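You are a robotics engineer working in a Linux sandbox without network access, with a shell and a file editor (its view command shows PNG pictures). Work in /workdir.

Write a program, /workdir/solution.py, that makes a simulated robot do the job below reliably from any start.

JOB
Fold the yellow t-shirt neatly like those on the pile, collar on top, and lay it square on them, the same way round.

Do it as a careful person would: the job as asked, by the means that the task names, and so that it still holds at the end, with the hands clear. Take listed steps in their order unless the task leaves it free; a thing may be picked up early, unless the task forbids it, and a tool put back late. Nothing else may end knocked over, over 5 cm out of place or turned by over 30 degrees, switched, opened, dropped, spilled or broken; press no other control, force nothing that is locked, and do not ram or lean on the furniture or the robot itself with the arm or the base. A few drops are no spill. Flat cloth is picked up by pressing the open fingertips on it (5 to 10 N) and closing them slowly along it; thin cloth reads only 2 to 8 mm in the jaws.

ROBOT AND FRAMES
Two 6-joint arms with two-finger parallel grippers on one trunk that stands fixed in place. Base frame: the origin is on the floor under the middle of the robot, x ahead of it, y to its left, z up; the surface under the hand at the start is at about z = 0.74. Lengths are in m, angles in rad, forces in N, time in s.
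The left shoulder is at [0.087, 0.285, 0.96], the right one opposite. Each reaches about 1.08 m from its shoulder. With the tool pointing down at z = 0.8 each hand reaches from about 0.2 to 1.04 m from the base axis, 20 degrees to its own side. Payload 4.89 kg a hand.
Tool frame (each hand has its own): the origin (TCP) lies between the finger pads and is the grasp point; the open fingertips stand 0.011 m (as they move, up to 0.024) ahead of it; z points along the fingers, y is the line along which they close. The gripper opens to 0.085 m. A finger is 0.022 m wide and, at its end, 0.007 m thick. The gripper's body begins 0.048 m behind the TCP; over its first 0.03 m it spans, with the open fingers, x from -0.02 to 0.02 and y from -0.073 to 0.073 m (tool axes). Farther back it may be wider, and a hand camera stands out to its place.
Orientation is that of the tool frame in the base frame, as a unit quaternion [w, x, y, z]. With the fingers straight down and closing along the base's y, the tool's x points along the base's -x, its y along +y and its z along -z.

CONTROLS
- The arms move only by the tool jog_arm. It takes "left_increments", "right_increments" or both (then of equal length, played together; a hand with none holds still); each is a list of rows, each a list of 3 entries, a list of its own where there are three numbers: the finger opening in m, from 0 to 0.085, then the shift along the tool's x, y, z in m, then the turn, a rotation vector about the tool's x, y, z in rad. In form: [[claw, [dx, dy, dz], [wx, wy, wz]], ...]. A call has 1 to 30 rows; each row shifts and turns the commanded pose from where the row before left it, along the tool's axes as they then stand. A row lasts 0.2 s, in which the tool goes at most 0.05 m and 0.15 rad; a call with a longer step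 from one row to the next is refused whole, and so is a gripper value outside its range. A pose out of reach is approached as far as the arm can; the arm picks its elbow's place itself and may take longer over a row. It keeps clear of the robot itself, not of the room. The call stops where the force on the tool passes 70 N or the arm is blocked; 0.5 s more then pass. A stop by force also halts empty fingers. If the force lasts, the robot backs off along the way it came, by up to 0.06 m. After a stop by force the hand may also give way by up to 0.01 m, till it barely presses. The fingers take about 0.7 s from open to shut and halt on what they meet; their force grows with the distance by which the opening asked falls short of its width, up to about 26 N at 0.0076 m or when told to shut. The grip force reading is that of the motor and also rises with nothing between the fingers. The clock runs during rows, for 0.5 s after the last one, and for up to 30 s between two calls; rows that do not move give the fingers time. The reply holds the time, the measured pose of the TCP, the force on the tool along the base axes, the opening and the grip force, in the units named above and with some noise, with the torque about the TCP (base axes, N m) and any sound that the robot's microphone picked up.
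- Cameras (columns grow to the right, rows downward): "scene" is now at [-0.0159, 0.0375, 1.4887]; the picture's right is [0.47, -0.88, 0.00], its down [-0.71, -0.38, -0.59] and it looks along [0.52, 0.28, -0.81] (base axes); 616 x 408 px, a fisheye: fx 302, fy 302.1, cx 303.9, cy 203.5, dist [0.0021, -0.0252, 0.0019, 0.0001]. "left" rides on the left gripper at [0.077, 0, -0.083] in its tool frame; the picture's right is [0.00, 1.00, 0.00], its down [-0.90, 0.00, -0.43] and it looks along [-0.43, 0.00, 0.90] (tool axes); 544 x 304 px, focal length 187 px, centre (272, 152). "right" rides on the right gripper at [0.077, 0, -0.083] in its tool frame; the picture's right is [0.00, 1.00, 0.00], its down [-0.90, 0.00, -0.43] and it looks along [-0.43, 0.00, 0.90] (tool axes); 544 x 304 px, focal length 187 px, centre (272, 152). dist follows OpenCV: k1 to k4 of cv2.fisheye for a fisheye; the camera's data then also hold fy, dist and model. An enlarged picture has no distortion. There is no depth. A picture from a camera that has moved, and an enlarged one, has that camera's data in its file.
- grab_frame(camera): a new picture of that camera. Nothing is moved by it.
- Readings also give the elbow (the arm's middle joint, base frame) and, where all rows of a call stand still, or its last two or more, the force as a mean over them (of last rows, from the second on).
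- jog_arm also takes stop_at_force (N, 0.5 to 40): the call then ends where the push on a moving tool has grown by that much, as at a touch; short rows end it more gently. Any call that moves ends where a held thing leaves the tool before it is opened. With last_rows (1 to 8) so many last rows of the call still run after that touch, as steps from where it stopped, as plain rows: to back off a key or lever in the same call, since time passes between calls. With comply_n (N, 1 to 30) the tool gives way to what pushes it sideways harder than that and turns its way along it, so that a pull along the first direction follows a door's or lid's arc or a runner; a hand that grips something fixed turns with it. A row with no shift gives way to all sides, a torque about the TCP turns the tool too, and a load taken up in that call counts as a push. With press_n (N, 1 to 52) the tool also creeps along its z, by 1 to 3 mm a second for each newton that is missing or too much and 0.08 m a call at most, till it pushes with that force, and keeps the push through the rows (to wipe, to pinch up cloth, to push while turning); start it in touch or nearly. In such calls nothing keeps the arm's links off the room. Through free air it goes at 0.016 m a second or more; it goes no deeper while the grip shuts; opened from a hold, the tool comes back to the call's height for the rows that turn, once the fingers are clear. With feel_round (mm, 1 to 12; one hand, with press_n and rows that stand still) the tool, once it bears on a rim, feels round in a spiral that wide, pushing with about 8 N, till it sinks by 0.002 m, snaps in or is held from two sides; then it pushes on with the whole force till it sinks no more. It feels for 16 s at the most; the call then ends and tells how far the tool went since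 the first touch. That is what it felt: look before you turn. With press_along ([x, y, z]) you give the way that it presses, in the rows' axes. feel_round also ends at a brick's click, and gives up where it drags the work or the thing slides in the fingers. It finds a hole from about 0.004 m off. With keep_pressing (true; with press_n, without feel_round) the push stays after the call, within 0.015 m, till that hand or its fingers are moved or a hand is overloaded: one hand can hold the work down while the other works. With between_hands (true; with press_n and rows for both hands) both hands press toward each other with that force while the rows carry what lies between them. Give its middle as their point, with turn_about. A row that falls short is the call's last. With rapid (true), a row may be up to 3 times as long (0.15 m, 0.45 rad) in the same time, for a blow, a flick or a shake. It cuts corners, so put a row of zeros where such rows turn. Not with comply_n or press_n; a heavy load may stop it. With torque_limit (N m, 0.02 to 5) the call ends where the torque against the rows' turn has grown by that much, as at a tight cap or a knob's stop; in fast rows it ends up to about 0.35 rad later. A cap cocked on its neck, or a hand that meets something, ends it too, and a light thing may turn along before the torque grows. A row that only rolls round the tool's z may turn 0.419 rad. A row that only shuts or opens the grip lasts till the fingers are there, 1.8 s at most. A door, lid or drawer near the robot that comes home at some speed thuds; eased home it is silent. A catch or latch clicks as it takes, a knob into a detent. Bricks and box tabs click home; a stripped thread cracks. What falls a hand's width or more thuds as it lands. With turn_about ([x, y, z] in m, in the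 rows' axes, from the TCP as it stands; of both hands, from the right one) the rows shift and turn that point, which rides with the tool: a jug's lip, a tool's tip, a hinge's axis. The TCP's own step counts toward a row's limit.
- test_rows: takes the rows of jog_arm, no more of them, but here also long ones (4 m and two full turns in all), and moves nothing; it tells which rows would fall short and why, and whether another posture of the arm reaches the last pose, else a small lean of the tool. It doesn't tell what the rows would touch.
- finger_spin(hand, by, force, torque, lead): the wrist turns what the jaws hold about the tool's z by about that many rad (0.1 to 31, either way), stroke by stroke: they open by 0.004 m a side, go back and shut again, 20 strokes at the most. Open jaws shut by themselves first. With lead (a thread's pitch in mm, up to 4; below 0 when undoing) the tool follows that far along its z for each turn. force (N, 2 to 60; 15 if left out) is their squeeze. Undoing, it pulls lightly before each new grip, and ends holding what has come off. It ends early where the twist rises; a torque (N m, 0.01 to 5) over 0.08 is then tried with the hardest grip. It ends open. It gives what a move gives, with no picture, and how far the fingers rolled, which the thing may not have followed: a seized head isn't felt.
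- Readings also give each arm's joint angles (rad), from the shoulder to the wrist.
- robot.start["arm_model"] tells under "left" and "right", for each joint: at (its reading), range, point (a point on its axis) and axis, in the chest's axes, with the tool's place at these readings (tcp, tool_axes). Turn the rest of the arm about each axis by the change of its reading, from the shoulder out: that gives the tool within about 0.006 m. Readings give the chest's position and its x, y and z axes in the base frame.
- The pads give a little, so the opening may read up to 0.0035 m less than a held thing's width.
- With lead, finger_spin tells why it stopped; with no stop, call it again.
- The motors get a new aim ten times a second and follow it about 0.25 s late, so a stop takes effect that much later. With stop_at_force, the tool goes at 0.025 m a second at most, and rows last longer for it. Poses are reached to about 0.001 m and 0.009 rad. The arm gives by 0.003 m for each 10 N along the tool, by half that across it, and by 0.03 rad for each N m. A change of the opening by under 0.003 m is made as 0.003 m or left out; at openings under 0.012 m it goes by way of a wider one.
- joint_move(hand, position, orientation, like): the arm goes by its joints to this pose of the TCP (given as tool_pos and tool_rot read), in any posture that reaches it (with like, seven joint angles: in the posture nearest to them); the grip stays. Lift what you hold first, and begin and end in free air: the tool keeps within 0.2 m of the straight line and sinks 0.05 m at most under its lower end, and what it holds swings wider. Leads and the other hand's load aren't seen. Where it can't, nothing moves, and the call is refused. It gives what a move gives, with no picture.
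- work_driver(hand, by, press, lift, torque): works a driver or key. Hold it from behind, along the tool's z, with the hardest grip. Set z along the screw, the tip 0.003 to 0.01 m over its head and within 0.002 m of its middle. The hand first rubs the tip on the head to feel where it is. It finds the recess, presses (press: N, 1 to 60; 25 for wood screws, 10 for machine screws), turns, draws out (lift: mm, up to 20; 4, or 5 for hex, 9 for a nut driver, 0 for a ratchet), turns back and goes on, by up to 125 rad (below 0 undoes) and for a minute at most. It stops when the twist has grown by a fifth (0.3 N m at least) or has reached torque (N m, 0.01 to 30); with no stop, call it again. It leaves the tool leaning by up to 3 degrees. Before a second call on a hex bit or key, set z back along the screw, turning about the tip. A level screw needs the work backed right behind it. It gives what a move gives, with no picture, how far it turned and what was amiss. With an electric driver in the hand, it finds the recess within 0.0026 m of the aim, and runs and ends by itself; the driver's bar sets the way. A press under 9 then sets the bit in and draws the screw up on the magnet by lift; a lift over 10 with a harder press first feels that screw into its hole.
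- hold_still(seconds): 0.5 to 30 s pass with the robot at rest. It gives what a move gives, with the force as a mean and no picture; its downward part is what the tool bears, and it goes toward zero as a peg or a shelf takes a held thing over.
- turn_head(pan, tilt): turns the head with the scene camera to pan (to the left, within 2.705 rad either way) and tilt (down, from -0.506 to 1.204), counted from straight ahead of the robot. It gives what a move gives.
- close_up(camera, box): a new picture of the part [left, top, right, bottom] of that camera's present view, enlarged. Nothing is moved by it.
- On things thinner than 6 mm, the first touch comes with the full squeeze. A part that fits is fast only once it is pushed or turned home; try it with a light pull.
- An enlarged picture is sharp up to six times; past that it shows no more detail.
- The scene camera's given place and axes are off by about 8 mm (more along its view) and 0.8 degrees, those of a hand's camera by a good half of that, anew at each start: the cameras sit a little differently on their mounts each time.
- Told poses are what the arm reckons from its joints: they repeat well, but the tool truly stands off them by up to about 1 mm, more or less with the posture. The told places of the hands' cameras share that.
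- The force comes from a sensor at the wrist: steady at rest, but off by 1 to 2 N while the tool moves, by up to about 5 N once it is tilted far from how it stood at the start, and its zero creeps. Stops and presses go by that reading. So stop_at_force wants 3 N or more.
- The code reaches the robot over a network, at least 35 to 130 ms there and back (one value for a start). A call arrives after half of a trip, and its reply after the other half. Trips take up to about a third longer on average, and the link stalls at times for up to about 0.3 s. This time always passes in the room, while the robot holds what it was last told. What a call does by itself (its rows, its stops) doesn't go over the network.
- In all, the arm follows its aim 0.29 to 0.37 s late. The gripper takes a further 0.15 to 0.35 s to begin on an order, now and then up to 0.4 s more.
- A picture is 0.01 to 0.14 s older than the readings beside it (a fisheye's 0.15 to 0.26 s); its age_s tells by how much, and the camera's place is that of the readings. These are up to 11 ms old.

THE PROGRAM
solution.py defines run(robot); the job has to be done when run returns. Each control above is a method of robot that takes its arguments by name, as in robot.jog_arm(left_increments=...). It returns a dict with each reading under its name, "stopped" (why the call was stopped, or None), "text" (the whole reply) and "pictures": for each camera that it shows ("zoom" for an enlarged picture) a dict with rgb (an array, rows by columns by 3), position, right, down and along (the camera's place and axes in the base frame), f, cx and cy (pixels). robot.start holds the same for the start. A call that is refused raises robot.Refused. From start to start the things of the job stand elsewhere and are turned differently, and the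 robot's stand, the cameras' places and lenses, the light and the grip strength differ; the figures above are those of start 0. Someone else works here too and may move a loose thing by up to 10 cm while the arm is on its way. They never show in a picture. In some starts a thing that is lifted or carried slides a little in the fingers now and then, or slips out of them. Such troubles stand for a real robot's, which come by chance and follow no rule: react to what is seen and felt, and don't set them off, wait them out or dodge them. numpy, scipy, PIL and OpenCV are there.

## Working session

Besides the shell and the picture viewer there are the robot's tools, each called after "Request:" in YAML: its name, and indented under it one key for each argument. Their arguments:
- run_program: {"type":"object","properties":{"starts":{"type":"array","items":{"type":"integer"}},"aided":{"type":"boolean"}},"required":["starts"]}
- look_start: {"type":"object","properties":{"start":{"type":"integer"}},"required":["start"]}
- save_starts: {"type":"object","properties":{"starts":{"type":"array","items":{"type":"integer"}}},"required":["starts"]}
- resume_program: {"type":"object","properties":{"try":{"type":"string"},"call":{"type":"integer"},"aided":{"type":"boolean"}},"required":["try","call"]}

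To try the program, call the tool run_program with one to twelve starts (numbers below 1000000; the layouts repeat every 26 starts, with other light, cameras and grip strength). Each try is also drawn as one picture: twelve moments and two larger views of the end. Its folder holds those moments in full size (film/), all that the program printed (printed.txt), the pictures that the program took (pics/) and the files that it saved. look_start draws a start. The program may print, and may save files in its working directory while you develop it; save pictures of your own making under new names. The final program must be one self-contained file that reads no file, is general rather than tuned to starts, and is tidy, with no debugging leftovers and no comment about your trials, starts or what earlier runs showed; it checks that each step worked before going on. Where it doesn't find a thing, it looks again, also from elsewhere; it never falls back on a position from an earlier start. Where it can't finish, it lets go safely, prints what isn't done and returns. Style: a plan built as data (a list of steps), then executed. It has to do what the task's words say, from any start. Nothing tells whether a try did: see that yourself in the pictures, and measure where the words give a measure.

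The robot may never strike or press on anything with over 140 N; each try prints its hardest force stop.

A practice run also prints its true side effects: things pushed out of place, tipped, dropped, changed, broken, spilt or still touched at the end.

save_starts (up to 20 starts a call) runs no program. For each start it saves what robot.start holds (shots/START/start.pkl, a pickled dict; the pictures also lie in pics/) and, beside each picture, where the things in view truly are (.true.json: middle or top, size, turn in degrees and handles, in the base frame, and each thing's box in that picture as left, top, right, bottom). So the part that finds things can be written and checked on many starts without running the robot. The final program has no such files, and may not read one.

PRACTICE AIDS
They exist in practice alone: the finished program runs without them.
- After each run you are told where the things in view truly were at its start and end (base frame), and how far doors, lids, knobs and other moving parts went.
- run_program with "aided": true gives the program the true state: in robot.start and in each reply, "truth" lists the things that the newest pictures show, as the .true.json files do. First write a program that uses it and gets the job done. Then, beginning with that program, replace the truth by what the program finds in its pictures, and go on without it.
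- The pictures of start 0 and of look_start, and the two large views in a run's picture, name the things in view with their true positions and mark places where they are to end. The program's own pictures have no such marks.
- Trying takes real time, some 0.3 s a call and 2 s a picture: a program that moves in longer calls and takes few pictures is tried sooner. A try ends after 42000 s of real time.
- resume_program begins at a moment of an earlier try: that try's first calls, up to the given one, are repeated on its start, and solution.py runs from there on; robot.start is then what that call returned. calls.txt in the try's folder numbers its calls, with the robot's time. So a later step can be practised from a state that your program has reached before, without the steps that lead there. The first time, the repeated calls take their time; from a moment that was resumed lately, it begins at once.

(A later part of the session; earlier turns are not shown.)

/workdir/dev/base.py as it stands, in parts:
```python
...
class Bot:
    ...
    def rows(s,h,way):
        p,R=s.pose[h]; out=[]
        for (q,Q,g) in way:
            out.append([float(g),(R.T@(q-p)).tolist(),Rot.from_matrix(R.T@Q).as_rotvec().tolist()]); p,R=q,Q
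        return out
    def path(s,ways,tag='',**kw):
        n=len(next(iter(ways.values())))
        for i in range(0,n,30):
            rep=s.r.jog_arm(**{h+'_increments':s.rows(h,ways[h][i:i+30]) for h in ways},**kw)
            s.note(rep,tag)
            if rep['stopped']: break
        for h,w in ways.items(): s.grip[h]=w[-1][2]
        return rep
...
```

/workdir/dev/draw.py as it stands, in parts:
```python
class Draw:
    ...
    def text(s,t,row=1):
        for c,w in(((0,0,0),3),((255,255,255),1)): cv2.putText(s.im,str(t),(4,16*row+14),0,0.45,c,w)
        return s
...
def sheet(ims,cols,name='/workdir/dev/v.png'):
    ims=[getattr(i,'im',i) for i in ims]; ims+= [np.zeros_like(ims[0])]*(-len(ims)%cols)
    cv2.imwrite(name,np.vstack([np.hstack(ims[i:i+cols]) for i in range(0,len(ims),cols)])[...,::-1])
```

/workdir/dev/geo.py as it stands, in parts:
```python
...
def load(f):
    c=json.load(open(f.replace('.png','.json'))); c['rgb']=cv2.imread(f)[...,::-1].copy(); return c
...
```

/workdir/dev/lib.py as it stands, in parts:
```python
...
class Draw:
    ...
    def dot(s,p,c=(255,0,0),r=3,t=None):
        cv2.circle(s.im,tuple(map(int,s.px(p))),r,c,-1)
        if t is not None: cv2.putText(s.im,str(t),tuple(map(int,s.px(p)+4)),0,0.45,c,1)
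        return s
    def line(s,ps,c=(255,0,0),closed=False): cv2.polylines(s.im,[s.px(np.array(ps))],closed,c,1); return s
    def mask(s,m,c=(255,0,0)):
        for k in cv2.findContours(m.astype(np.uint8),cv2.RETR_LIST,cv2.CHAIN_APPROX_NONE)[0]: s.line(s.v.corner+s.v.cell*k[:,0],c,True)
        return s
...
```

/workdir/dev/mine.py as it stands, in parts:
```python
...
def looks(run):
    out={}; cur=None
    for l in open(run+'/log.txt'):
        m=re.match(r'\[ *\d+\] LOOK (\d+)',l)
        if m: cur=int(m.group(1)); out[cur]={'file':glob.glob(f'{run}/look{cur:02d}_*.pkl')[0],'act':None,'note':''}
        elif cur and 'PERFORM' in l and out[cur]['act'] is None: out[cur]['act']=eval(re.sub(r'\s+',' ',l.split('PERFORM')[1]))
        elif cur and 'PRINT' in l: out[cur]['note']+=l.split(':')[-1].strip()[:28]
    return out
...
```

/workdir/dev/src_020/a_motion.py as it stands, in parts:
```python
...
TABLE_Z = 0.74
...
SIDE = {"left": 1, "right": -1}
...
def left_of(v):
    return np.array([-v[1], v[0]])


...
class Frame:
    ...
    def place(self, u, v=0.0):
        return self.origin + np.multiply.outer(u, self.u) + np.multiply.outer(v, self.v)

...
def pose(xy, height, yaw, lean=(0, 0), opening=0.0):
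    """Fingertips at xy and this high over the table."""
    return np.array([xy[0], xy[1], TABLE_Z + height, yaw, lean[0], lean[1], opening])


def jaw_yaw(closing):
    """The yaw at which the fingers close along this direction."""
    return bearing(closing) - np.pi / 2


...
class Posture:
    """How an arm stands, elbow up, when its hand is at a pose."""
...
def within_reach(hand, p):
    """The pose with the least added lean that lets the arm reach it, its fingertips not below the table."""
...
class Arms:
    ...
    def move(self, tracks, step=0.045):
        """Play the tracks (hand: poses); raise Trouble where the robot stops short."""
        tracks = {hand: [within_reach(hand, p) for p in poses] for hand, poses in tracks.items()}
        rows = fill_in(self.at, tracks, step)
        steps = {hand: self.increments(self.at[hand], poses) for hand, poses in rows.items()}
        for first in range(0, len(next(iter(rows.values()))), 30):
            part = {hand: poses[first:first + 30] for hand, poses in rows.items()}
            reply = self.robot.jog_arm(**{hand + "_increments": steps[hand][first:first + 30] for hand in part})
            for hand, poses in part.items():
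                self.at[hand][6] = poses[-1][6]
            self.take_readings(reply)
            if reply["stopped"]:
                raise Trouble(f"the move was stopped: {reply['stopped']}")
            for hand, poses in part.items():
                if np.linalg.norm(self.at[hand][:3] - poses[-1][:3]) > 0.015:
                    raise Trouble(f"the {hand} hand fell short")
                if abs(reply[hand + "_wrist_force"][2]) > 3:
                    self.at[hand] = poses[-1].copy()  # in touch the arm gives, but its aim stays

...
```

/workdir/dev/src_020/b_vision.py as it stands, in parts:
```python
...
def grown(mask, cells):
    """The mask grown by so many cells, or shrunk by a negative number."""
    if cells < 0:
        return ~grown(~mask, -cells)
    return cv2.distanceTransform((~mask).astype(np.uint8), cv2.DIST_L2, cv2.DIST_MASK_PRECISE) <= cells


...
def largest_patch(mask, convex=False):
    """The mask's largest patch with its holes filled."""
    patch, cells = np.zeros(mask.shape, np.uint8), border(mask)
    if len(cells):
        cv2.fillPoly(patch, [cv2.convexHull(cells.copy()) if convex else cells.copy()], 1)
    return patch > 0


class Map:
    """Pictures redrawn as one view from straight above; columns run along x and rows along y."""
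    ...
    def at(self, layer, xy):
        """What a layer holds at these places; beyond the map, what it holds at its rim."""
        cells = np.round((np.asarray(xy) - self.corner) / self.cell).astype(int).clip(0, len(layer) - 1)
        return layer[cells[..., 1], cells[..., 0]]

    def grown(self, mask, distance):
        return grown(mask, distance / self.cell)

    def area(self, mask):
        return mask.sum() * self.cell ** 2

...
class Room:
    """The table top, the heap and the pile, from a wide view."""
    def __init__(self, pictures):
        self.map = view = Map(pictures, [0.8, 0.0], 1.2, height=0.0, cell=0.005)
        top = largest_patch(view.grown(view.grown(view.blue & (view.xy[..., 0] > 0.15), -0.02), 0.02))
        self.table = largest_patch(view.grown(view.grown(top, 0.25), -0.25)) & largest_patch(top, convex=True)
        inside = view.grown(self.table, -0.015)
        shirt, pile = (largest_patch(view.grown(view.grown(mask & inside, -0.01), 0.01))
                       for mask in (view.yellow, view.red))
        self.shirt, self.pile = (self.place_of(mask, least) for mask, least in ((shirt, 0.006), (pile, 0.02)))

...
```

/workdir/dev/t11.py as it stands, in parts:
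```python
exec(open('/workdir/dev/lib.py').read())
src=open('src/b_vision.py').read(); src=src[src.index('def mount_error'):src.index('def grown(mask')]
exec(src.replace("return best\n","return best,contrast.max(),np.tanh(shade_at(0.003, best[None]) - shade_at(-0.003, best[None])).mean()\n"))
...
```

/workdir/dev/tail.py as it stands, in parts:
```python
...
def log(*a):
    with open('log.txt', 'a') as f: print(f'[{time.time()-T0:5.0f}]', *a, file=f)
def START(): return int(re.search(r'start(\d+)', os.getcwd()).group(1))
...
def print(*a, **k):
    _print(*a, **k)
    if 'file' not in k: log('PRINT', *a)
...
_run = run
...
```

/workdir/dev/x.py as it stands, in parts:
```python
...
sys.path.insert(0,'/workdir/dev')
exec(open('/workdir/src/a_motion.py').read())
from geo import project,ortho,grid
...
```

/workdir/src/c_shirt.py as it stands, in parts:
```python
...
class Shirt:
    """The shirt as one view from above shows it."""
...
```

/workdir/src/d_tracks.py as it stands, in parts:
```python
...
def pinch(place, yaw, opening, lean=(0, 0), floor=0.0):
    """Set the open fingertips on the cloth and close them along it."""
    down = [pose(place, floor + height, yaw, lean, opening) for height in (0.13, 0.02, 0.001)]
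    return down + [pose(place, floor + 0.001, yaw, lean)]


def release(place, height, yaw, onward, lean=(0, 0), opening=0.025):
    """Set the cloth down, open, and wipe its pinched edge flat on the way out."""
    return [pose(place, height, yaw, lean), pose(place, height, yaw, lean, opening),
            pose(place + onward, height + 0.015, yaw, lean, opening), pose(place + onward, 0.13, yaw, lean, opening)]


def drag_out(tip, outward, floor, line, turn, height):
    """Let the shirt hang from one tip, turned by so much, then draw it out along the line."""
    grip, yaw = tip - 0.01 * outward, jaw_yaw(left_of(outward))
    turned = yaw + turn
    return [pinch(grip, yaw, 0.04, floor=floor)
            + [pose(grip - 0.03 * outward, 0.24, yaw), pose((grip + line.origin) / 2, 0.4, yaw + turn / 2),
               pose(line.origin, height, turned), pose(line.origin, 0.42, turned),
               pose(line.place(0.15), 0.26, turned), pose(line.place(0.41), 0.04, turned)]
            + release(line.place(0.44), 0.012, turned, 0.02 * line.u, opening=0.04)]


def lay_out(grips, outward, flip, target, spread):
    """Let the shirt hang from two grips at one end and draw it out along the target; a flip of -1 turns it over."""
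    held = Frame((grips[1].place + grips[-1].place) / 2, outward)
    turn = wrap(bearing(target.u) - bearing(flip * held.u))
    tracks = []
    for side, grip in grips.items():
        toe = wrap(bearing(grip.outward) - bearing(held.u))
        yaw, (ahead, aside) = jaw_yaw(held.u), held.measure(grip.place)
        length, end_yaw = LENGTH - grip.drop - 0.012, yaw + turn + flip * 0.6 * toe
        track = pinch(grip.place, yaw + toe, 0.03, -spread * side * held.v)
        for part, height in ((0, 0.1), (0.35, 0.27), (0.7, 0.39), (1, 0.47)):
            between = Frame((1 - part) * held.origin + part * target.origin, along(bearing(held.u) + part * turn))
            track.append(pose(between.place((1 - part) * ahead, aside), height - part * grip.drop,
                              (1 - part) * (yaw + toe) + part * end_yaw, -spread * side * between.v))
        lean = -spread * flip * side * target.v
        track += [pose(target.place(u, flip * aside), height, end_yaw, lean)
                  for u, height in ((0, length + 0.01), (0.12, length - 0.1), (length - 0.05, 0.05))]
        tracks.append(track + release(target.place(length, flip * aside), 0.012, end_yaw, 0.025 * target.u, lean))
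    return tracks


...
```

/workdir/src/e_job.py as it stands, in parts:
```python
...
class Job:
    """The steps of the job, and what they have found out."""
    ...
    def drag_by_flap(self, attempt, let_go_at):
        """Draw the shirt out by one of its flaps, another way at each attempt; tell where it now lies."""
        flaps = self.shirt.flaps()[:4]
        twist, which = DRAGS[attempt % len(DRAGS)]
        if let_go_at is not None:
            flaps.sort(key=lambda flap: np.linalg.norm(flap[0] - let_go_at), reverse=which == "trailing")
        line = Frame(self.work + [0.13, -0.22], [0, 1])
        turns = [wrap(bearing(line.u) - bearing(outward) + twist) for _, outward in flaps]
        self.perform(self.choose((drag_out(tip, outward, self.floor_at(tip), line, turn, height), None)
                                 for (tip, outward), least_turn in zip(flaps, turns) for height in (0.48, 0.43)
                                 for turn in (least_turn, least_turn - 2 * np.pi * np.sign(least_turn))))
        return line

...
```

```bash
cd /workdir && cat > dev/rows.py <<'EOF'
"""one row of looks a start: rows.py RUN [size] [pattern] [first run] [count]"""
__name__='x'; exec(open('/workdir/dev/mine.py').read())
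size=int(sys.argv[2]) if len(sys.argv)>2 else 220; pat=sys.argv[3] if len(sys.argv)>3 else 'spread|flat'; rows=[]
runs=sorted(glob.glob(f'runs/{sys.argv[1]}_*'),key=lambda r:int(r.split('start')[1]))
if len(sys.argv)>4: runs=runs[int(sys.argv[4]):][:int(sys.argv[5])]
for run in runs:
    if not os.path.exists(run+'/log.txt'): continue
    row=[]
    for k,L in looks(run).items():
        if not re.search(pat,L['file']) or k==2: continue
        D=pickle.load(open(L['file'],'rb')); d=Draw(Map(D['pictures'],D['middle'],0.29,D['args'][1]),size); t=D['tee']
        if t: d.dot(t['neck'],(0,0,255),2); [d.dot(p,(0,128,0) if j<2 else (255,0,255),2) for j,p in enumerate(t['own_corners'])]
        d.text(f"{run.split('start')[1]}/{k} {t['lies_open'] if t else ''}",0)
        for h,p in (L['act'] or {}).items(): d.dot(p[:2],(255,0,0),2)
        if L['note']: d.text(L['note'],size//16-2)
        row.append(d.im)
    if row: rows.append(row[:1900//size])
n=max(map(len,rows)); sheet([i for r in rows for i in r+[np.zeros_like(r[0])]*(n-len(r))],n)
EOF
python3 dev/rows.py 021 300 spread 0 5; cp dev/v.png dev/v1.png; python3 dev/rows.py 021 300 spread 5 7; head -c 400 runs/021_start26/log.txt; for r in runs/021*; do tail -1 $r/log.txt | cut -c1-60; done
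```

```text
[    0] STEP sight the hands' cameras call 0
[    3] STEP find the table, the shirt and the pile call 2
[    9]   #3 t=2.9 l:[0.599 0.3   1.314] F[-1.6, -2.3, 1.4] w0.0852 r:[ 0.6   -0.3    1.313] F[1.1, 1.0, 0.2] w0.0852 
[   14]   #5 t=5.2 l:[0.599 0.3   1.314] F[-1.7, -1.9, 0.9] w0.0852 r:[ 0.6   -0.299  1.313] F[1.0, 1.3, 0.0] w0.0852 
[   33] STEP measure the pile call 6
[   41]   #7 t=8.0 l:[ 3298] PRINT Not done: spread the shirt flat and face down.
[ 2899] PRINT Not done: spread the shirt flat and face down.
[ 3274] PRINT Not done: spread the shirt flat and face down.
[ 2947] PRINT Not done: spread the shirt flat and face down.
[  101] PRINT Not done: find the table, the shirt and the pi
[ 2997] PRINT Not done: spread the shirt flat and face down.
[ 2914] PRINT Not done: spread the shirt flat and face down.
[ 3066] PRINT Not done: spread the shirt flat and face down.
[ 2928] PRINT Not done: spread the shirt flat and face down.
[ 3658] PRINT Not done: spread the shirt flat and face down.
[ 3508] PRINT Not done: spread the shirt flat and face down.
[ 3434] PRINT Not done: spread the shirt flat and face down.
```

View /workdir/dev/v1.png

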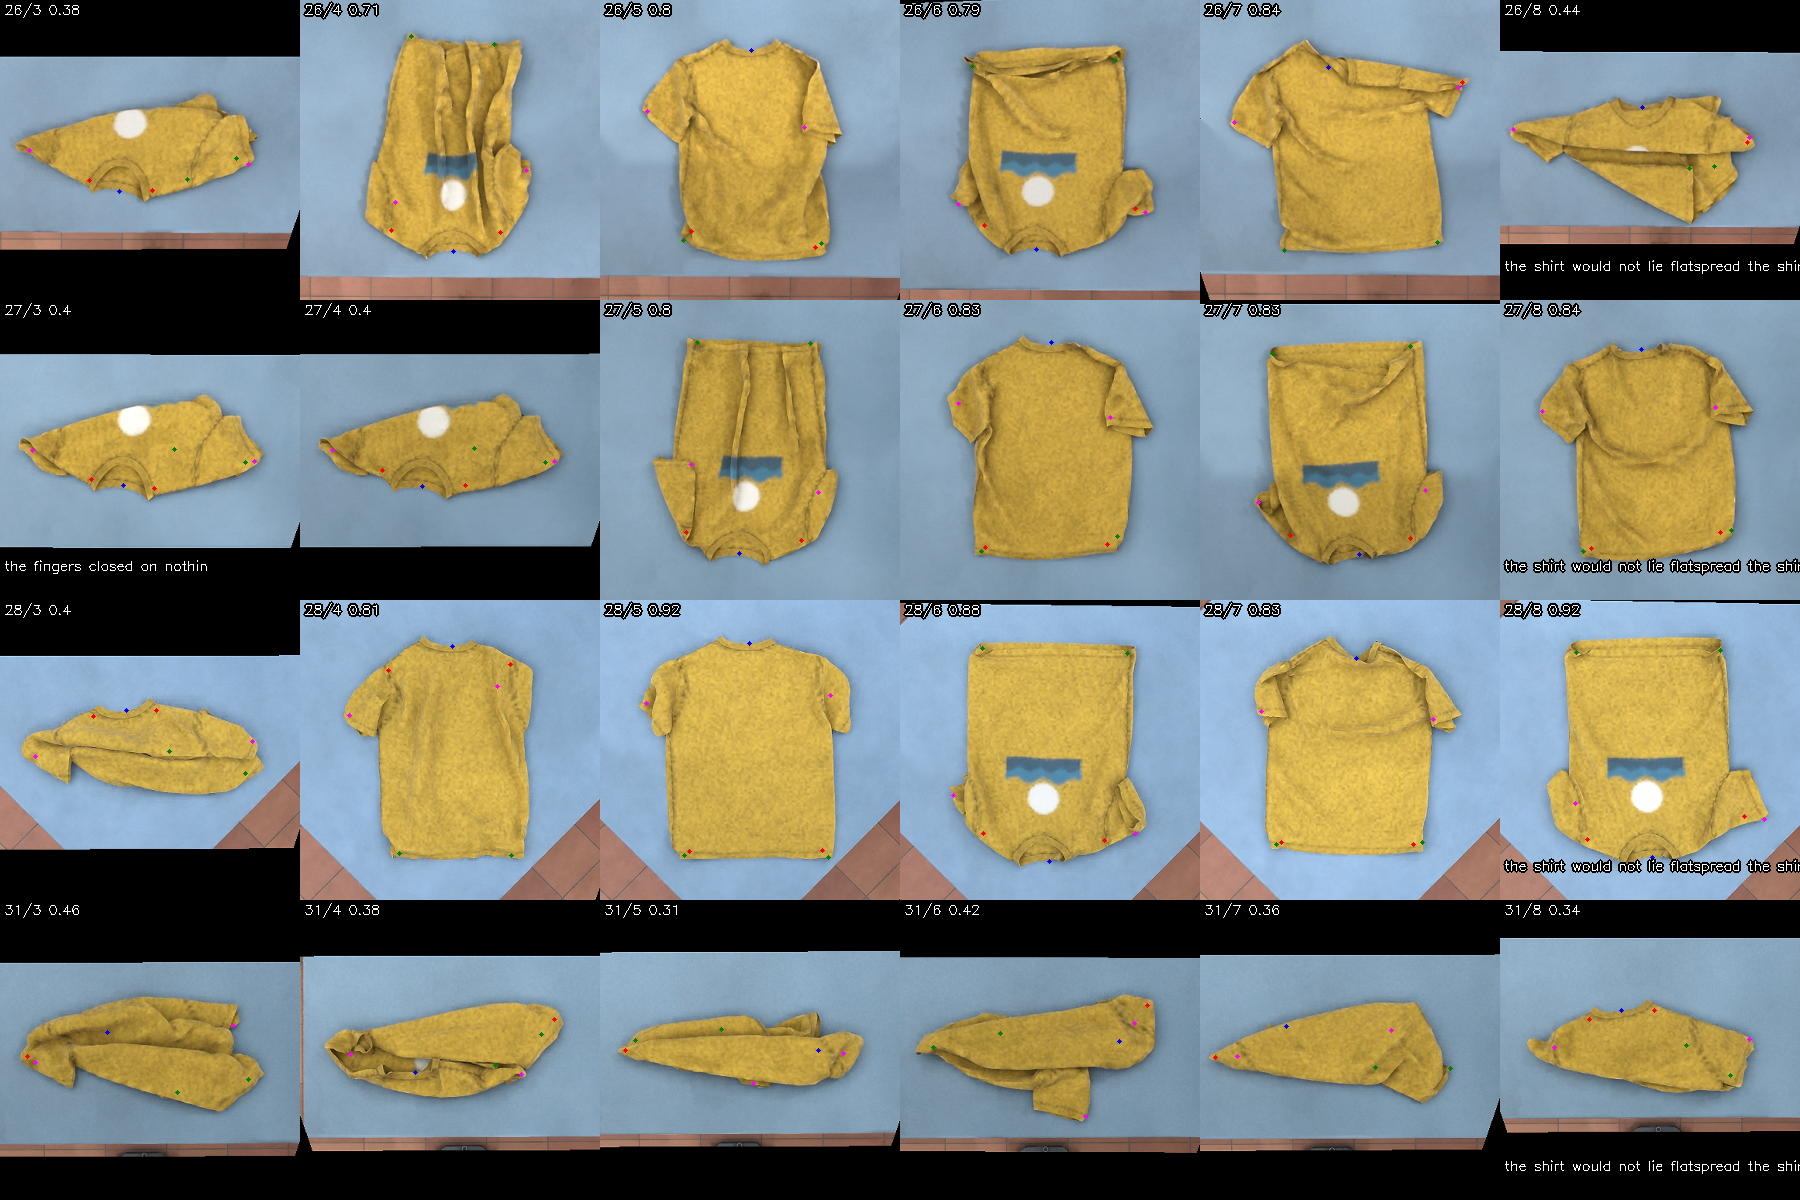

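View /workdir/dev/v.png

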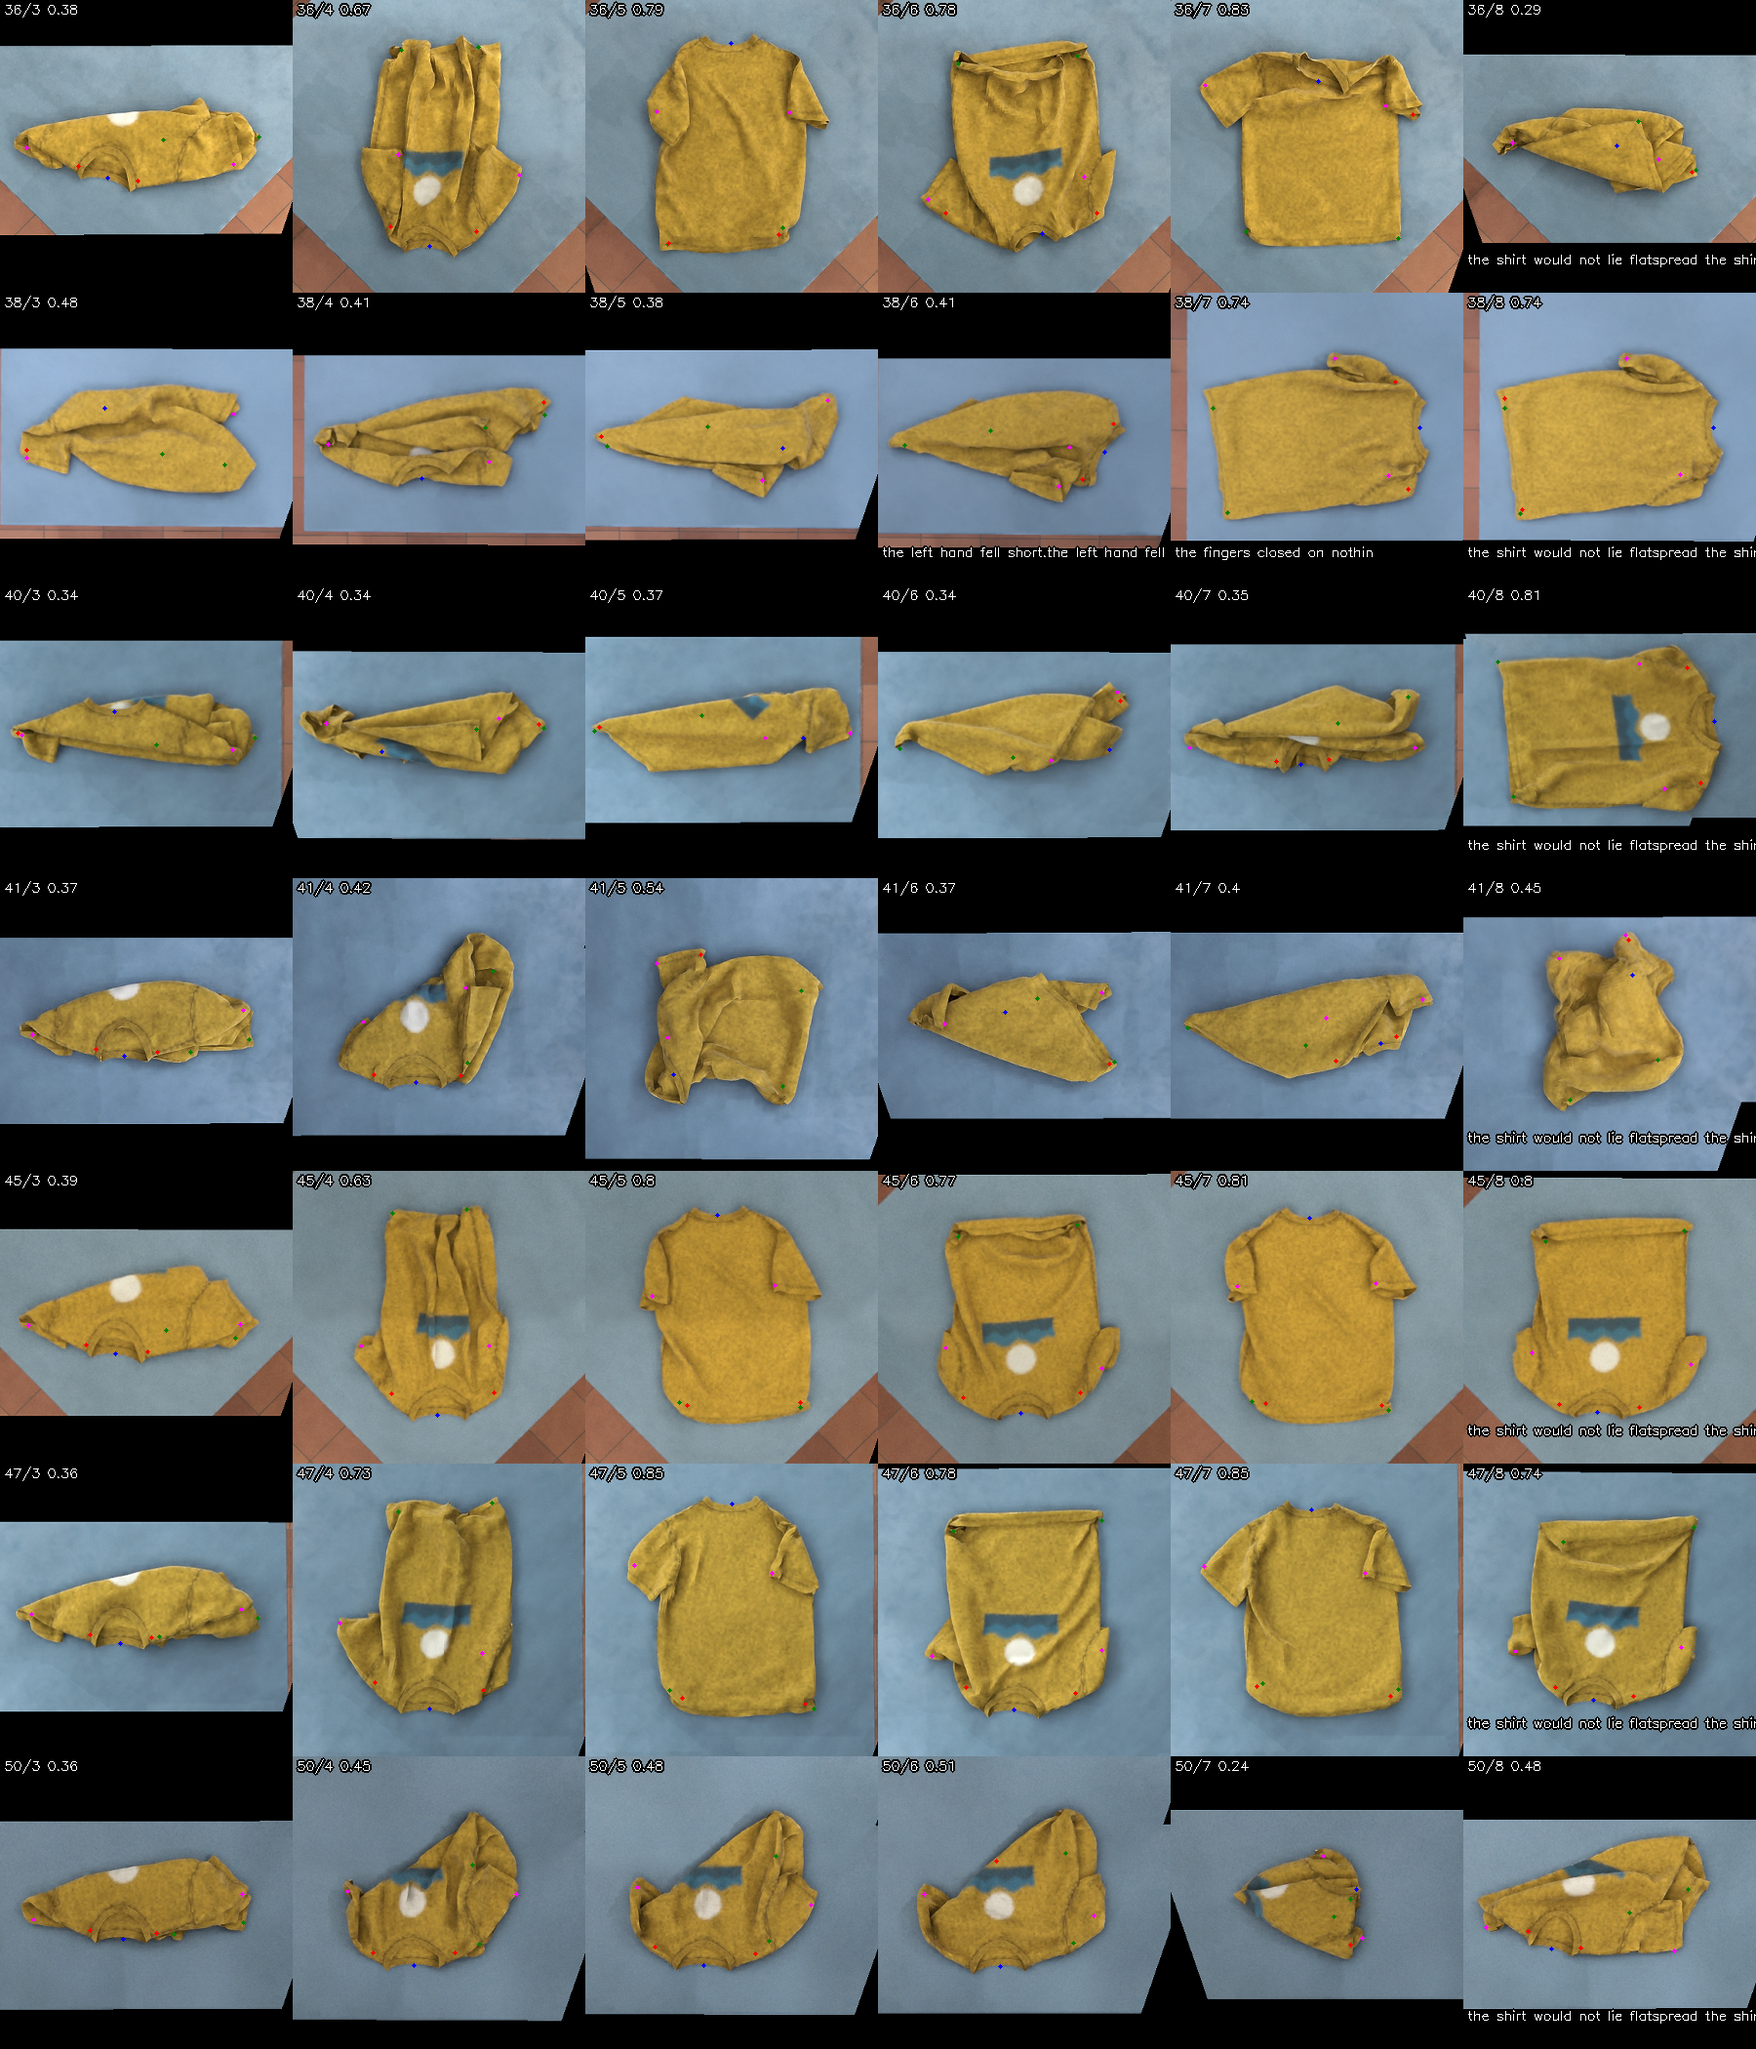

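```bash
cd /workdir && ls runs/021_start33/pics | head -20; python3 - <<'EOF'
exec(open('/workdir/dev/lib.py').read())
fs=sorted(glob.glob('runs/021_start33/pics/*scene*.png')); ps=[load(f) for f in fs[-3:]]
r=Room(ps[:1]); print(r.shirt,r.pile); r=Room(ps); print(r.shirt,r.pile)
a=cv2.resize(ps[0]['rgb'],(755,500)); d=Draw(r.map,500).mask(r.table).mask(r.map.yellow,(0,0,0)).mask(r.map.blue,(255,255,255))
cv2.imwrite('dev/v.png',np.hstack([a,d.im])[...,::-1])
EOF
grep -B8 -A3 'fell short' runs/021_start38/log.txt | cut -c1-260 | head -24
```

```text
000_left.json
000_left.png
000_right.json
000_right.png
000_scene.json
000_scene.png
001_left.json
001_left.png
002_right.json
002_right.png
007_scene.json
007_scene.png
010_scene.json
010_scene.png
013_scene.json
013_scene.png
None None
None None
[ 1740] LAY {1: Grip(place=array([ 0.726, -0.361]), outward=array([ 0.322, -0.947]), drop=0.015), -1: Grip(place=array([ 0.616, -0.3  ]), outward=array([-0.999, -0.034]), drop=0.015)} [-0.496 -0.869] 1 0.0
[ 1742] PERFORM {'right': array([ 0.726, -0.361,  0.76 , -2.813, -0.304,  0.173,  0.03 ]), 'left': array([ 0.616, -0.3  ,  0.76 , -1.537,  0.304, -0.173,  0.03 ])}
[ 1759]   #41 t=114.6 l:[ 0.608 -0.296  0.888] F[0.0, 0.6, -0.5] w0.0304 r:[ 0.735 -0.364  0.892] F[-0.4, 0.5, 1.2] w0.0296 
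[ 1926]   #43 t=121.6 l:[ 0.609 -0.296  0.77 ] F[1.1, -0.1, 1.0] w0.0036 r:[ 0.733 -0.365  0.77 ] F[-0.9, 0.7, 1.8] w0.002 
[ 2037]   #44 t=125.7 l:[0.671 0.05  1.217] F[1.2, 0.7, -1.0] w0.0032 r:[0.795 0.052 1.215] F[-0.2, -0.5, -1.1] w0.002 
[ 2059]   #45 t=126.7 l:[0.664 0.049 1.217] F[1.8, 0.0, -1.4] w0.0032 r:[0.802 0.049 1.217] F[-0.4, -0.1, -1.4] w0.002 
[ 2081]   #46 t=127.6 l:[0.657 0.049 1.217] F[1.5, 0.7, -0.7] w0.0027 r:[0.807 0.052 1.216] F[-1.0, -0.8, -1.0] w0.002 
[ 2198]   #47 t=133.0 l:[ 0.685 -0.371  0.855] F[0.5, 0.4, -1.5] w0.0248 r:[ 0.854 -0.367  0.893] F[-0.8, 0.7, 0.6] w0.0248 
[ 2198] PRINT While spreading the shirt: the left hand fell short.
[ 2203]   #48 t=134.3 l:[ 0.685 -0.371  0.855] F[0.5, 0.2, -1.2] w0.0299 r:[ 0.854 -0.367  0.893] F[-0.7, 0.7, 0.2] w0.0299 
[ 2205]   #49 t=135.2 l:[ 0.685 -0.371  0.855] F[0.9, 0.3, -1.7] w0.0299 r:[ 0.854 -0.367  0.917] F[-0.3, 0.1, 0.3] w0.0299 
[ 2205] PRINT While letting go: the left hand fell short.
[ 2217]   #50 t=140.4 l:[0.597 0.3   1.313] F[1.3, -0.6, -0.6] w0.0852 r:[ 0.599 -0.3    1.313] F[1.0, -1.6, -3.2] w0.0852 
[ 2223]   #52 t=142.7 l:[0.596 0.3   1.313] F[1.0, 0.0, -0.7] w0.0852 r:[ 0.599 -0.3    1.313] F[0.8, -1.7, -3.6] w0.0852 
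[ 2234]   #54 t=146.4 l:[0.362 0.309 1.023] F[0.7, 0.1, 0.2] w0.0852 r:[ 0.746 -0.149  1.115] F[-0.7, -0.2, -0.1] w0.0852 
```

View /workdir/dev/v.png

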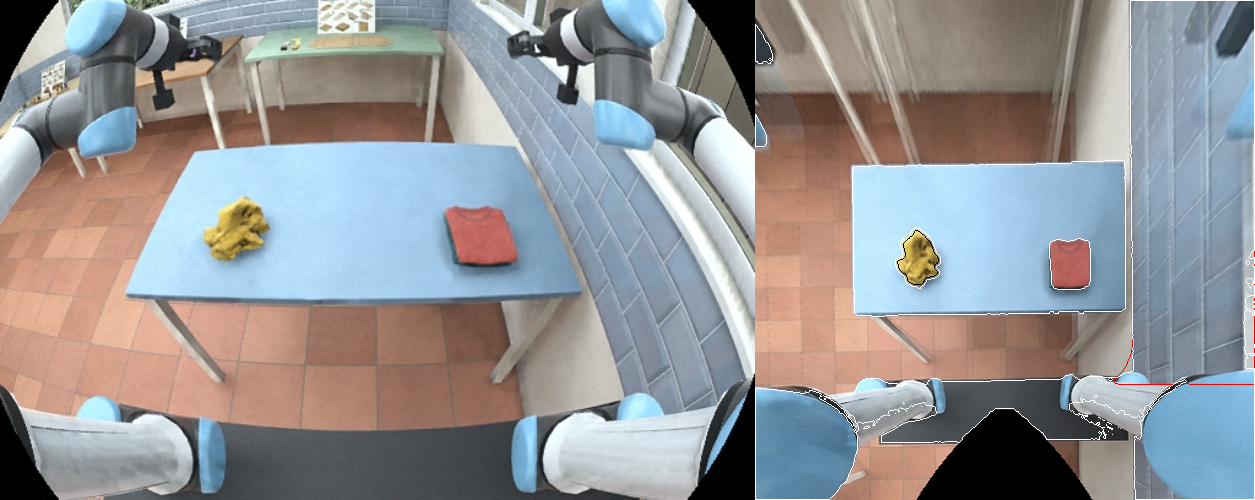

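```bash
cd /workdir && python3 - <<'EOF'
p='src/b_vision.py'; s=open(p).read()
s=s.replace('''        top = largest_patch(view.grown(view.grown(view.blue & (view.xy[..., 0] > 0.15), -0.02), 0.02))
''','''        blue = view.grown(view.grown(view.blue & (view.xy[..., 0] > 0.15), -0.02), 0.02)
        labels = cv2.connectedComponents(blue.astype(np.uint8))[1]
        ahead = blue & (np.linalg.norm(view.xy - [0.7, 0], axis=2) < 0.5)
        top = largest_patch(blue & (labels == np.argmax(np.bincount(labels[ahead], minlength=1))))
''')
open(p,'w').write(s)
p='src/a_motion.py'; s=open(p).read()
s=s.replace('''                if np.linalg.norm(self.at[hand][:3] - poses[-1][:3]) > 0.015:
''','''                idle = poses[-1][6] > 0 and poses[-1][2] > TABLE_Z + 0.1
                if np.linalg.norm(self.at[hand][:3] - poses[-1][:3]) > (0.06 if idle else 0.015):
''')
open(p,'w').write(s)
p='src/d_tracks.py'; s=open(p).read()
a=s.index('def drag_out('); b=s.index('def lay_out(')
s=s[:a]+'''def drag_out(tip, outward, floor, line, turn, height):
    """Let the shirt hang free from one tip, turned by so much, then draw it out along the line."""
    grip, yaw = tip - 0.01 * outward, jaw_yaw(left_of(outward))
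    turned = yaw + turn
    return [pinch(grip, yaw, 0.04, floor=floor)
            + [pose(grip - 0.03 * outward, 0.24, yaw), pose((grip + line.origin) / 2, 0.44, yaw + turn / 2)]
            + [pose(line.origin, height, turned)] * 8
            + [pose(line.origin, 0.42, turned), pose(line.place(0.15), 0.26, turned), pose(line.place(0.41), 0.04, turned)]
            + release(line.place(0.44), 0.012, turned, 0.02 * line.u, opening=0.04)]


'''+s[b:]
open(p,'w').write(s)
p='src/e_job.py'; s=open(p).read()
s=s.replace("for height in (0.48, 0.43)","for height in (0.57, 0.52, 0.47)")
open(p,'w').write(s)
EOF
cat > dev/e3.py <<'EOF'
ROUNDS, SETBACKS = 3, 0
PLAN = PLAN[:4]
TW = {26:-0.5, 28:-0.5, 31:0.0, 33:0.0, 38:0.0, 40:0.3, 41:0.3, 50:0.3, 36:0.8, 45:0.8, 47:1.3, 29:1.3}[START()]
DRAGS = [(TW, 'leading'), (np.pi, 'leading')]
Shirt.collar = lambda s, e=None: None
_d = Job.drag_by_flap
def dbf(job, attempt, at):
    if attempt >= 2: raise SystemExit
    return _d(job, attempt, at)
Job.drag_by_flap = dbf
def main(robot):
    try: _run(robot)
    except SystemExit: pass
EOF
./build.sh dev dev/e3.py; python3 - <<'EOF'
exec(open('/workdir/dev/lib.py').read())
for run in sorted(glob.glob('runs/021_*')+glob.glob('runs/018_*')+glob.glob('runs/019_*')):
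    fs=sorted(glob.glob(run+'/pics/*scene*.png'))
    if len(fs)>1: r=Room([load(fs[1])]); print(run[5:],r.shirt,r.pile,round(r.map.area(r.table),2),end=' | ')
for w in ((0.36,0),(0.53,0.15),(0.53,-0.15)):
  for h in SIDE: p=within_reach(h,pose(np.add(w,[0.13,-0.22]),0.57,0)); print(h,p,Posture(h,p).strain)
EOF
```

```text
018_start11 [ 0.535 -0.041] [ 0.486 -0.761] 0.93 | 018_start13 [0.485 0.092] [ 0.427 -0.595] 0.88 | 018_start15 [0.458 0.121] [ 0.444 -0.58 ] 1.59 | 018_start17 [0.58  0.109] [ 0.485 -0.605] 0.92 | 018_start18 [0.554 0.035] [ 0.481 -0.649] 1.43 | 018_start20 [ 0.749 -0.074] [ 0.645 -0.714] 1.33 | 018_start22 [0.609 0.032] [ 0.532 -0.667] 1.4 | 018_start23 [0.462 0.031] [ 0.417 -0.642] 0.86 | 018_start4 [ 0.573 -0.132] [ 0.48  -0.737] 1.2 | 018_start5 [ 0.653 -0.007] [ 0.576 -0.686] 1.29 | 018_start6 [0.57  0.034] [ 0.487 -0.663] 0.91 | 018_start9 [0.694 0.005] [ 0.633 -0.7  ] 0.9 | 019_start24 [ 0.457 -0.001] [ 0.382 -0.614] 0.92 | 019_start25 [0.727 0.04 ] [0.759 0.671] 1.38 | 021_start26 [0.769 0.17 ] [ 0.681 -0.521] 0.94 | 021_start27 [0.519 0.02 ] [ 0.44  -0.654] 0.9 | 021_start28 [ 0.688 -0.198] [ 1.126 -0.646] 1.47 | 021_start31 [ 0.656 -0.011] [ 0.588 -0.707] 1.28 | 021_start33 [0.713 0.391] [ 0.688 -0.3  ] 0.95 | 021_start36 [ 0.708 -0.093] [ 1.156 -0.578] 1.4 | 021_start38 [ 0.714 -0.231] [ 0.695 -0.919] 0.96 | 021_start40 [0.729 0.107] [0.806 0.723] 1.09 | 021_start41 [0.457 0.111] [ 0.44  -0.575] 0.93 | 021_start45 [0.673 0.001] [ 1.146 -0.442] 0.94 | 021_start47 [0.636 0.096] [0.698 0.7  ] 1.07 | 021_start50 [ 0.453 -0.009] [ 0.382 -0.619] 0.91 | left [ 0.49  -0.22   1.31   0.     0.201 -0.299  0.   ] 0
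right [ 0.49 -0.22  1.31  0.    0.    0.    0.  ] 0
left [ 0.66  -0.07   1.31   0.     0.279 -0.228  0.   ] 0
right [ 0.66  -0.07   1.31   0.     0.138  0.081  0.   ] 0
left [ 0.66  -0.37   1.31   0.     0.653 -0.86   0.   ] 0
right [ 0.66 -0.37  1.31  0.    0.    0.    0.  ] 0Traceback (most recent call last):
  File "<string>", line 1, in <module>
    exec(open('solution.py').read()); print('built', len(open('solution.py').readlines()))
    ~~~~^^^^^^^^^^^^^^^^^^^^^^^^^^^^
  File "<string>", line 1257, in <module>
  File "<string>", line 1181, in START
AttributeError: 'NoneType' object has no attribute 'group'
```

Request:
run_program:
  starts: [26,28,31,33,38,40,41,50,36,45,47,29]
  aided: true

```text
start 26: the program ran to its end; ended at 66 s after 27 calls; force stops 0; side effects: none; picture: runs/022_start26/film.png
truly, at the start (base frame, m): yellow t-shirt middle [0.766, 0.18, 0.774], its own corners (two of the hem, then the upper outer ends) [[0.749, 0.148, 0.741], [0.75, 0.207, 0.741], [0.722, 0.27, 0.741], [0.817, 0.136, 0.741]], the middle of its top edge [0.763, 0.211, 0.803], 18% lying open
truly, at the end (base frame, m): yellow t-shirt middle [0.649, 0.031, 0.748], its own corners (two of the hem, then the upper outer ends) [[0.551, -0.199, 0.742], [0.755, -0.06, 0.75], [0.672, 0.229, 0.765], [0.701, -0.109, 0.741]], the middle of its top edge [0.752, 0.119, 0.742], 52% lying open

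start 28: the program ran to its end; ended at 59 s after 26 calls; force stops 0; side effects: none; picture: runs/022_start28/film.png
truly, at the start (base frame, m): yellow t-shirt middle [0.696, -0.197, 0.774], its own corners (two of the hem, then the upper outer ends) [[0.702, -0.233, 0.741], [0.667, -0.185, 0.741], [0.606, -0.153, 0.741], [0.763, -0.201, 0.741]], the middle of its top edge [0.675, -0.175, 0.803], 17% lying open
truly, at the end (base frame, m): yellow t-shirt middle [0.588, -0.052, 0.752], its own corners (two of the hem, then the upper outer ends) [[0.609, -0.257, 0.742], [0.666, -0.144, 0.747], [0.618, 0.162, 0.765], [0.59, -0.206, 0.741]], the middle of its top edge [0.643, 0.029, 0.742], 40% lying open

start 31: the program ran to its end; ended at 67 s after 28 calls; force stops 0; side effects: none; picture: runs/022_start31/film.png
truly, at the start (base frame, m): yellow t-shirt middle [0.656, -0.02, 0.774], its own corners (two of the hem, then the upper outer ends) [[0.635, -0.051, 0.741], [0.642, 0.008, 0.741], [0.62, 0.073, 0.741], [0.702, -0.069, 0.741]], the middle of its top edge [0.655, 0.01, 0.803], 18% lying open
truly, at the end (base frame, m): yellow t-shirt middle [0.56, 0.014, 0.751], its own corners (two of the hem, then the upper outer ends) [[0.585, -0.202, 0.747], [0.605, -0.083, 0.766], [0.568, 0.22, 0.767], [0.574, -0.13, 0.741]], the middle of its top edge [0.64, 0.089, 0.742], 41% lying open

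start 33: the program ran to its end; ended at 61 s after 27 calls; force stops 0; side effects: none; picture: runs/022_start33/film.png
truly, at the start (base frame, m): yellow t-shirt middle [0.717, 0.376, 0.774], its own corners (two of the hem, then the upper outer ends) [[0.691, 0.35, 0.741], [0.709, 0.406, 0.741], [0.699, 0.474, 0.741], [0.753, 0.319, 0.741]], the middle of its top edge [0.722, 0.406, 0.803], 18% lying open
truly, at the end (base frame, m): yellow t-shirt middle [0.651, 0.144, 0.75], its own corners (two of the hem, then the upper outer ends) [[0.668, -0.07, 0.742], [0.674, 0.067, 0.763], [0.668, 0.348, 0.771], [0.667, 0.045, 0.741]], the middle of its top edge [0.742, 0.216, 0.742], 45% lying open; folded red t-shirt middle [0.695, -0.315, 0.771], turned -89.0 degrees; folded teal t-shirt middle [0.705, -0.311, 0.75], turned -91.0 degrees

start 38: the program ran to its end; ended at 64 s after 27 calls; force stops 0; side effects: none; picture: runs/022_start38/film.png
truly, at the start (base frame, m): yellow t-shirt middle [0.701, -0.233, 0.774], its own corners (two of the hem, then the upper outer ends) [[0.683, -0.265, 0.741], [0.684, -0.206, 0.741], [0.656, -0.143, 0.741], [0.751, -0.277, 0.741]], the middle of its top edge [0.697, -0.202, 0.803], 18% lying open
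truly, at the end (base frame, m): yellow t-shirt middle [0.666, -0.139, 0.753], its own corners (two of the hem, then the upper outer ends) [[0.642, -0.327, 0.743], [0.668, -0.244, 0.782], [0.657, 0.07, 0.759], [0.715, -0.261, 0.741]], the middle of its top edge [0.772, -0.058, 0.742], 45% lying open

start 40: the program ran to its end; ended at 73 s after 29 calls; force stops 0; side effects: none; picture: runs/022_start40/film.png
truly, at the start (base frame, m): yellow t-shirt middle [0.729, 0.1, 0.774], its own corners (two of the hem, then the upper outer ends) [[0.758, 0.123, 0.741], [0.734, 0.068, 0.741], [0.737, 0.0, 0.741], [0.7, 0.159, 0.741]], the middle of its top edge [0.721, 0.07, 0.803], 17% lying open
truly, at the end (base frame, m): yellow t-shirt middle [0.465, 0.037, 0.749], its own corners (two of the hem, then the upper outer ends) [[0.462, -0.164, 0.742], [0.539, -0.059, 0.757], [0.519, 0.282, 0.759], [0.485, -0.109, 0.741]], the middle of its top edge [0.551, 0.117, 0.742], 45% lying open

start 41: the program ran to its end; ended at 63 s after 28 calls; force stops 0; side effects: none; picture: runs/022_start41/film.png
truly, at the start (base frame, m): yellow t-shirt middle [0.46, 0.12, 0.774], its own corners (two of the hem, then the upper outer ends) [[0.451, 0.084, 0.741], [0.438, 0.142, 0.741], [0.396, 0.197, 0.741], [0.52, 0.089, 0.741]], the middle of its top edge [0.45, 0.149, 0.803], 17% lying open
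truly, at the end (base frame, m): yellow t-shirt middle [0.471, 0.034, 0.751], its own corners (two of the hem, then the upper outer ends) [[0.478, -0.174, 0.742], [0.591, -0.035, 0.746], [0.514, 0.284, 0.742], [0.496, -0.086, 0.741]], the middle of its top edge [0.553, 0.101, 0.742], 46% lying open; folded red t-shirt middle [0.445, -0.565, 0.771], turned -89.0 degrees; folded teal t-shirt middle [0.455, -0.561, 0.75], turned -91.0 degrees

start 50: the program ran to its end; ended at 72 s after 32 calls; force stops 0; side effects: none; picture: runs/022_start50/film.png
truly, at the start (base frame, m): yellow t-shirt middle [0.463, -0.004, 0.774], its own corners (two of the hem, then the upper outer ends) [[0.44, -0.033, 0.741], [0.452, 0.026, 0.741], [0.435, 0.092, 0.741], [0.504, -0.056, 0.741]], the middle of its top edge [0.465, 0.027, 0.803], 17% lying open
truly, at the end (base frame, m): yellow t-shirt middle [0.502, 0.021, 0.753], its own corners (two of the hem, then the upper outer ends) [[0.476, -0.206, 0.748], [0.521, -0.074, 0.783], [0.487, 0.233, 0.751], [0.527, -0.123, 0.741]], the middle of its top edge [0.495, 0.099, 0.742], 36% lying open; folded red t-shirt middle [0.395, -0.615, 0.771], turned -89.0 degrees; folded teal t-shirt middle [0.405, -0.611, 0.75], turned -91.0 degrees

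start 36: the program ran to its end; ended at 67 s after 28 calls; force stops 0; side effects: none; picture: runs/022_start36/film.png
truly, at the start (base frame, m): yellow t-shirt middle [0.705, -0.101, 0.774], its own corners (two of the hem, then the upper outer ends) [[0.711, -0.137, 0.741], [0.675, -0.089, 0.741], [0.615, -0.058, 0.741], [0.772, -0.104, 0.741]], the middle of its top edge [0.684, -0.079, 0.803], 17% lying open
truly, at the end (base frame, m): yellow t-shirt middle [0.618, 0.035, 0.75], its own corners (two of the hem, then the upper outer ends) [[0.631, -0.181, 0.742], [0.672, -0.062, 0.77], [0.64, 0.252, 0.758], [0.648, -0.122, 0.741]], the middle of its top edge [0.704, 0.109, 0.748], 45% lying open

start 45: the program ran to its end; ended at 59 s after 26 calls; force stops 0; side effects: none; picture: runs/022_start45/film.png
truly, at the start (base frame, m): yellow t-shirt middle [0.676, -0.003, 0.774], its own corners (two of the hem, then the upper outer ends) [[0.677, -0.04, 0.741], [0.648, 0.012, 0.741], [0.593, 0.052, 0.741], [0.742, -0.016, 0.741]], the middle of its top edge [0.658, 0.022, 0.803], 17% lying open
truly, at the end (base frame, m): yellow t-shirt middle [0.594, 0.188, 0.75], its own corners (two of the hem, then the upper outer ends) [[0.569, -0.025, 0.745], [0.702, 0.109, 0.742], [0.616, 0.38, 0.763], [0.623, 0.028, 0.741]], the middle of its top edge [0.686, 0.261, 0.742], 46% lying open

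start 47: the program ran to its end; ended at 68 s after 27 calls; force stops 0; side effects: none; picture: runs/022_start47/film.png
truly, at the start (base frame, m): yellow t-shirt middle [0.649, 0.107, 0.774], its own corners (two of the hem, then the upper outer ends) [[0.666, 0.139, 0.741], [0.665, 0.08, 0.741], [0.693, 0.017, 0.741], [0.598, 0.151, 0.741]], the middle of its top edge [0.652, 0.076, 0.803], 18% lying open
truly, at the end (base frame, m): yellow t-shirt middle [0.495, 0.036, 0.751], its own corners (two of the hem, then the upper outer ends) [[0.546, -0.174, 0.743], [0.547, -0.056, 0.76], [0.506, 0.236, 0.758], [0.449, -0.125, 0.747]], the middle of its top edge [0.477, 0.087, 0.765], 43% lying open

start 29: the program ran to its end; ended at 61 s after 26 calls; force stops 0; side effects: none; picture: runs/022_start29/film.png
truly, at the start (base frame, m): yellow t-shirt middle [0.593, 0.069, 0.774], its own corners (two of the hem, then the upper outer ends) [[0.576, 0.036, 0.741], [0.576, 0.096, 0.741], [0.546, 0.158, 0.741], [0.644, 0.026, 0.741]], the middle of its top edge [0.589, 0.1, 0.803], 17% lying open
truly, at the end (base frame, m): yellow t-shirt middle [0.532, 0.033, 0.752], its own corners (two of the hem, then the upper outer ends) [[0.554, -0.18, 0.742], [0.41, -0.007, 0.746], [0.49, 0.18, 0.767], [0.625, -0.103, 0.741]], the middle of its top edge [0.518, 0.089, 0.741], 39% lying open
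```

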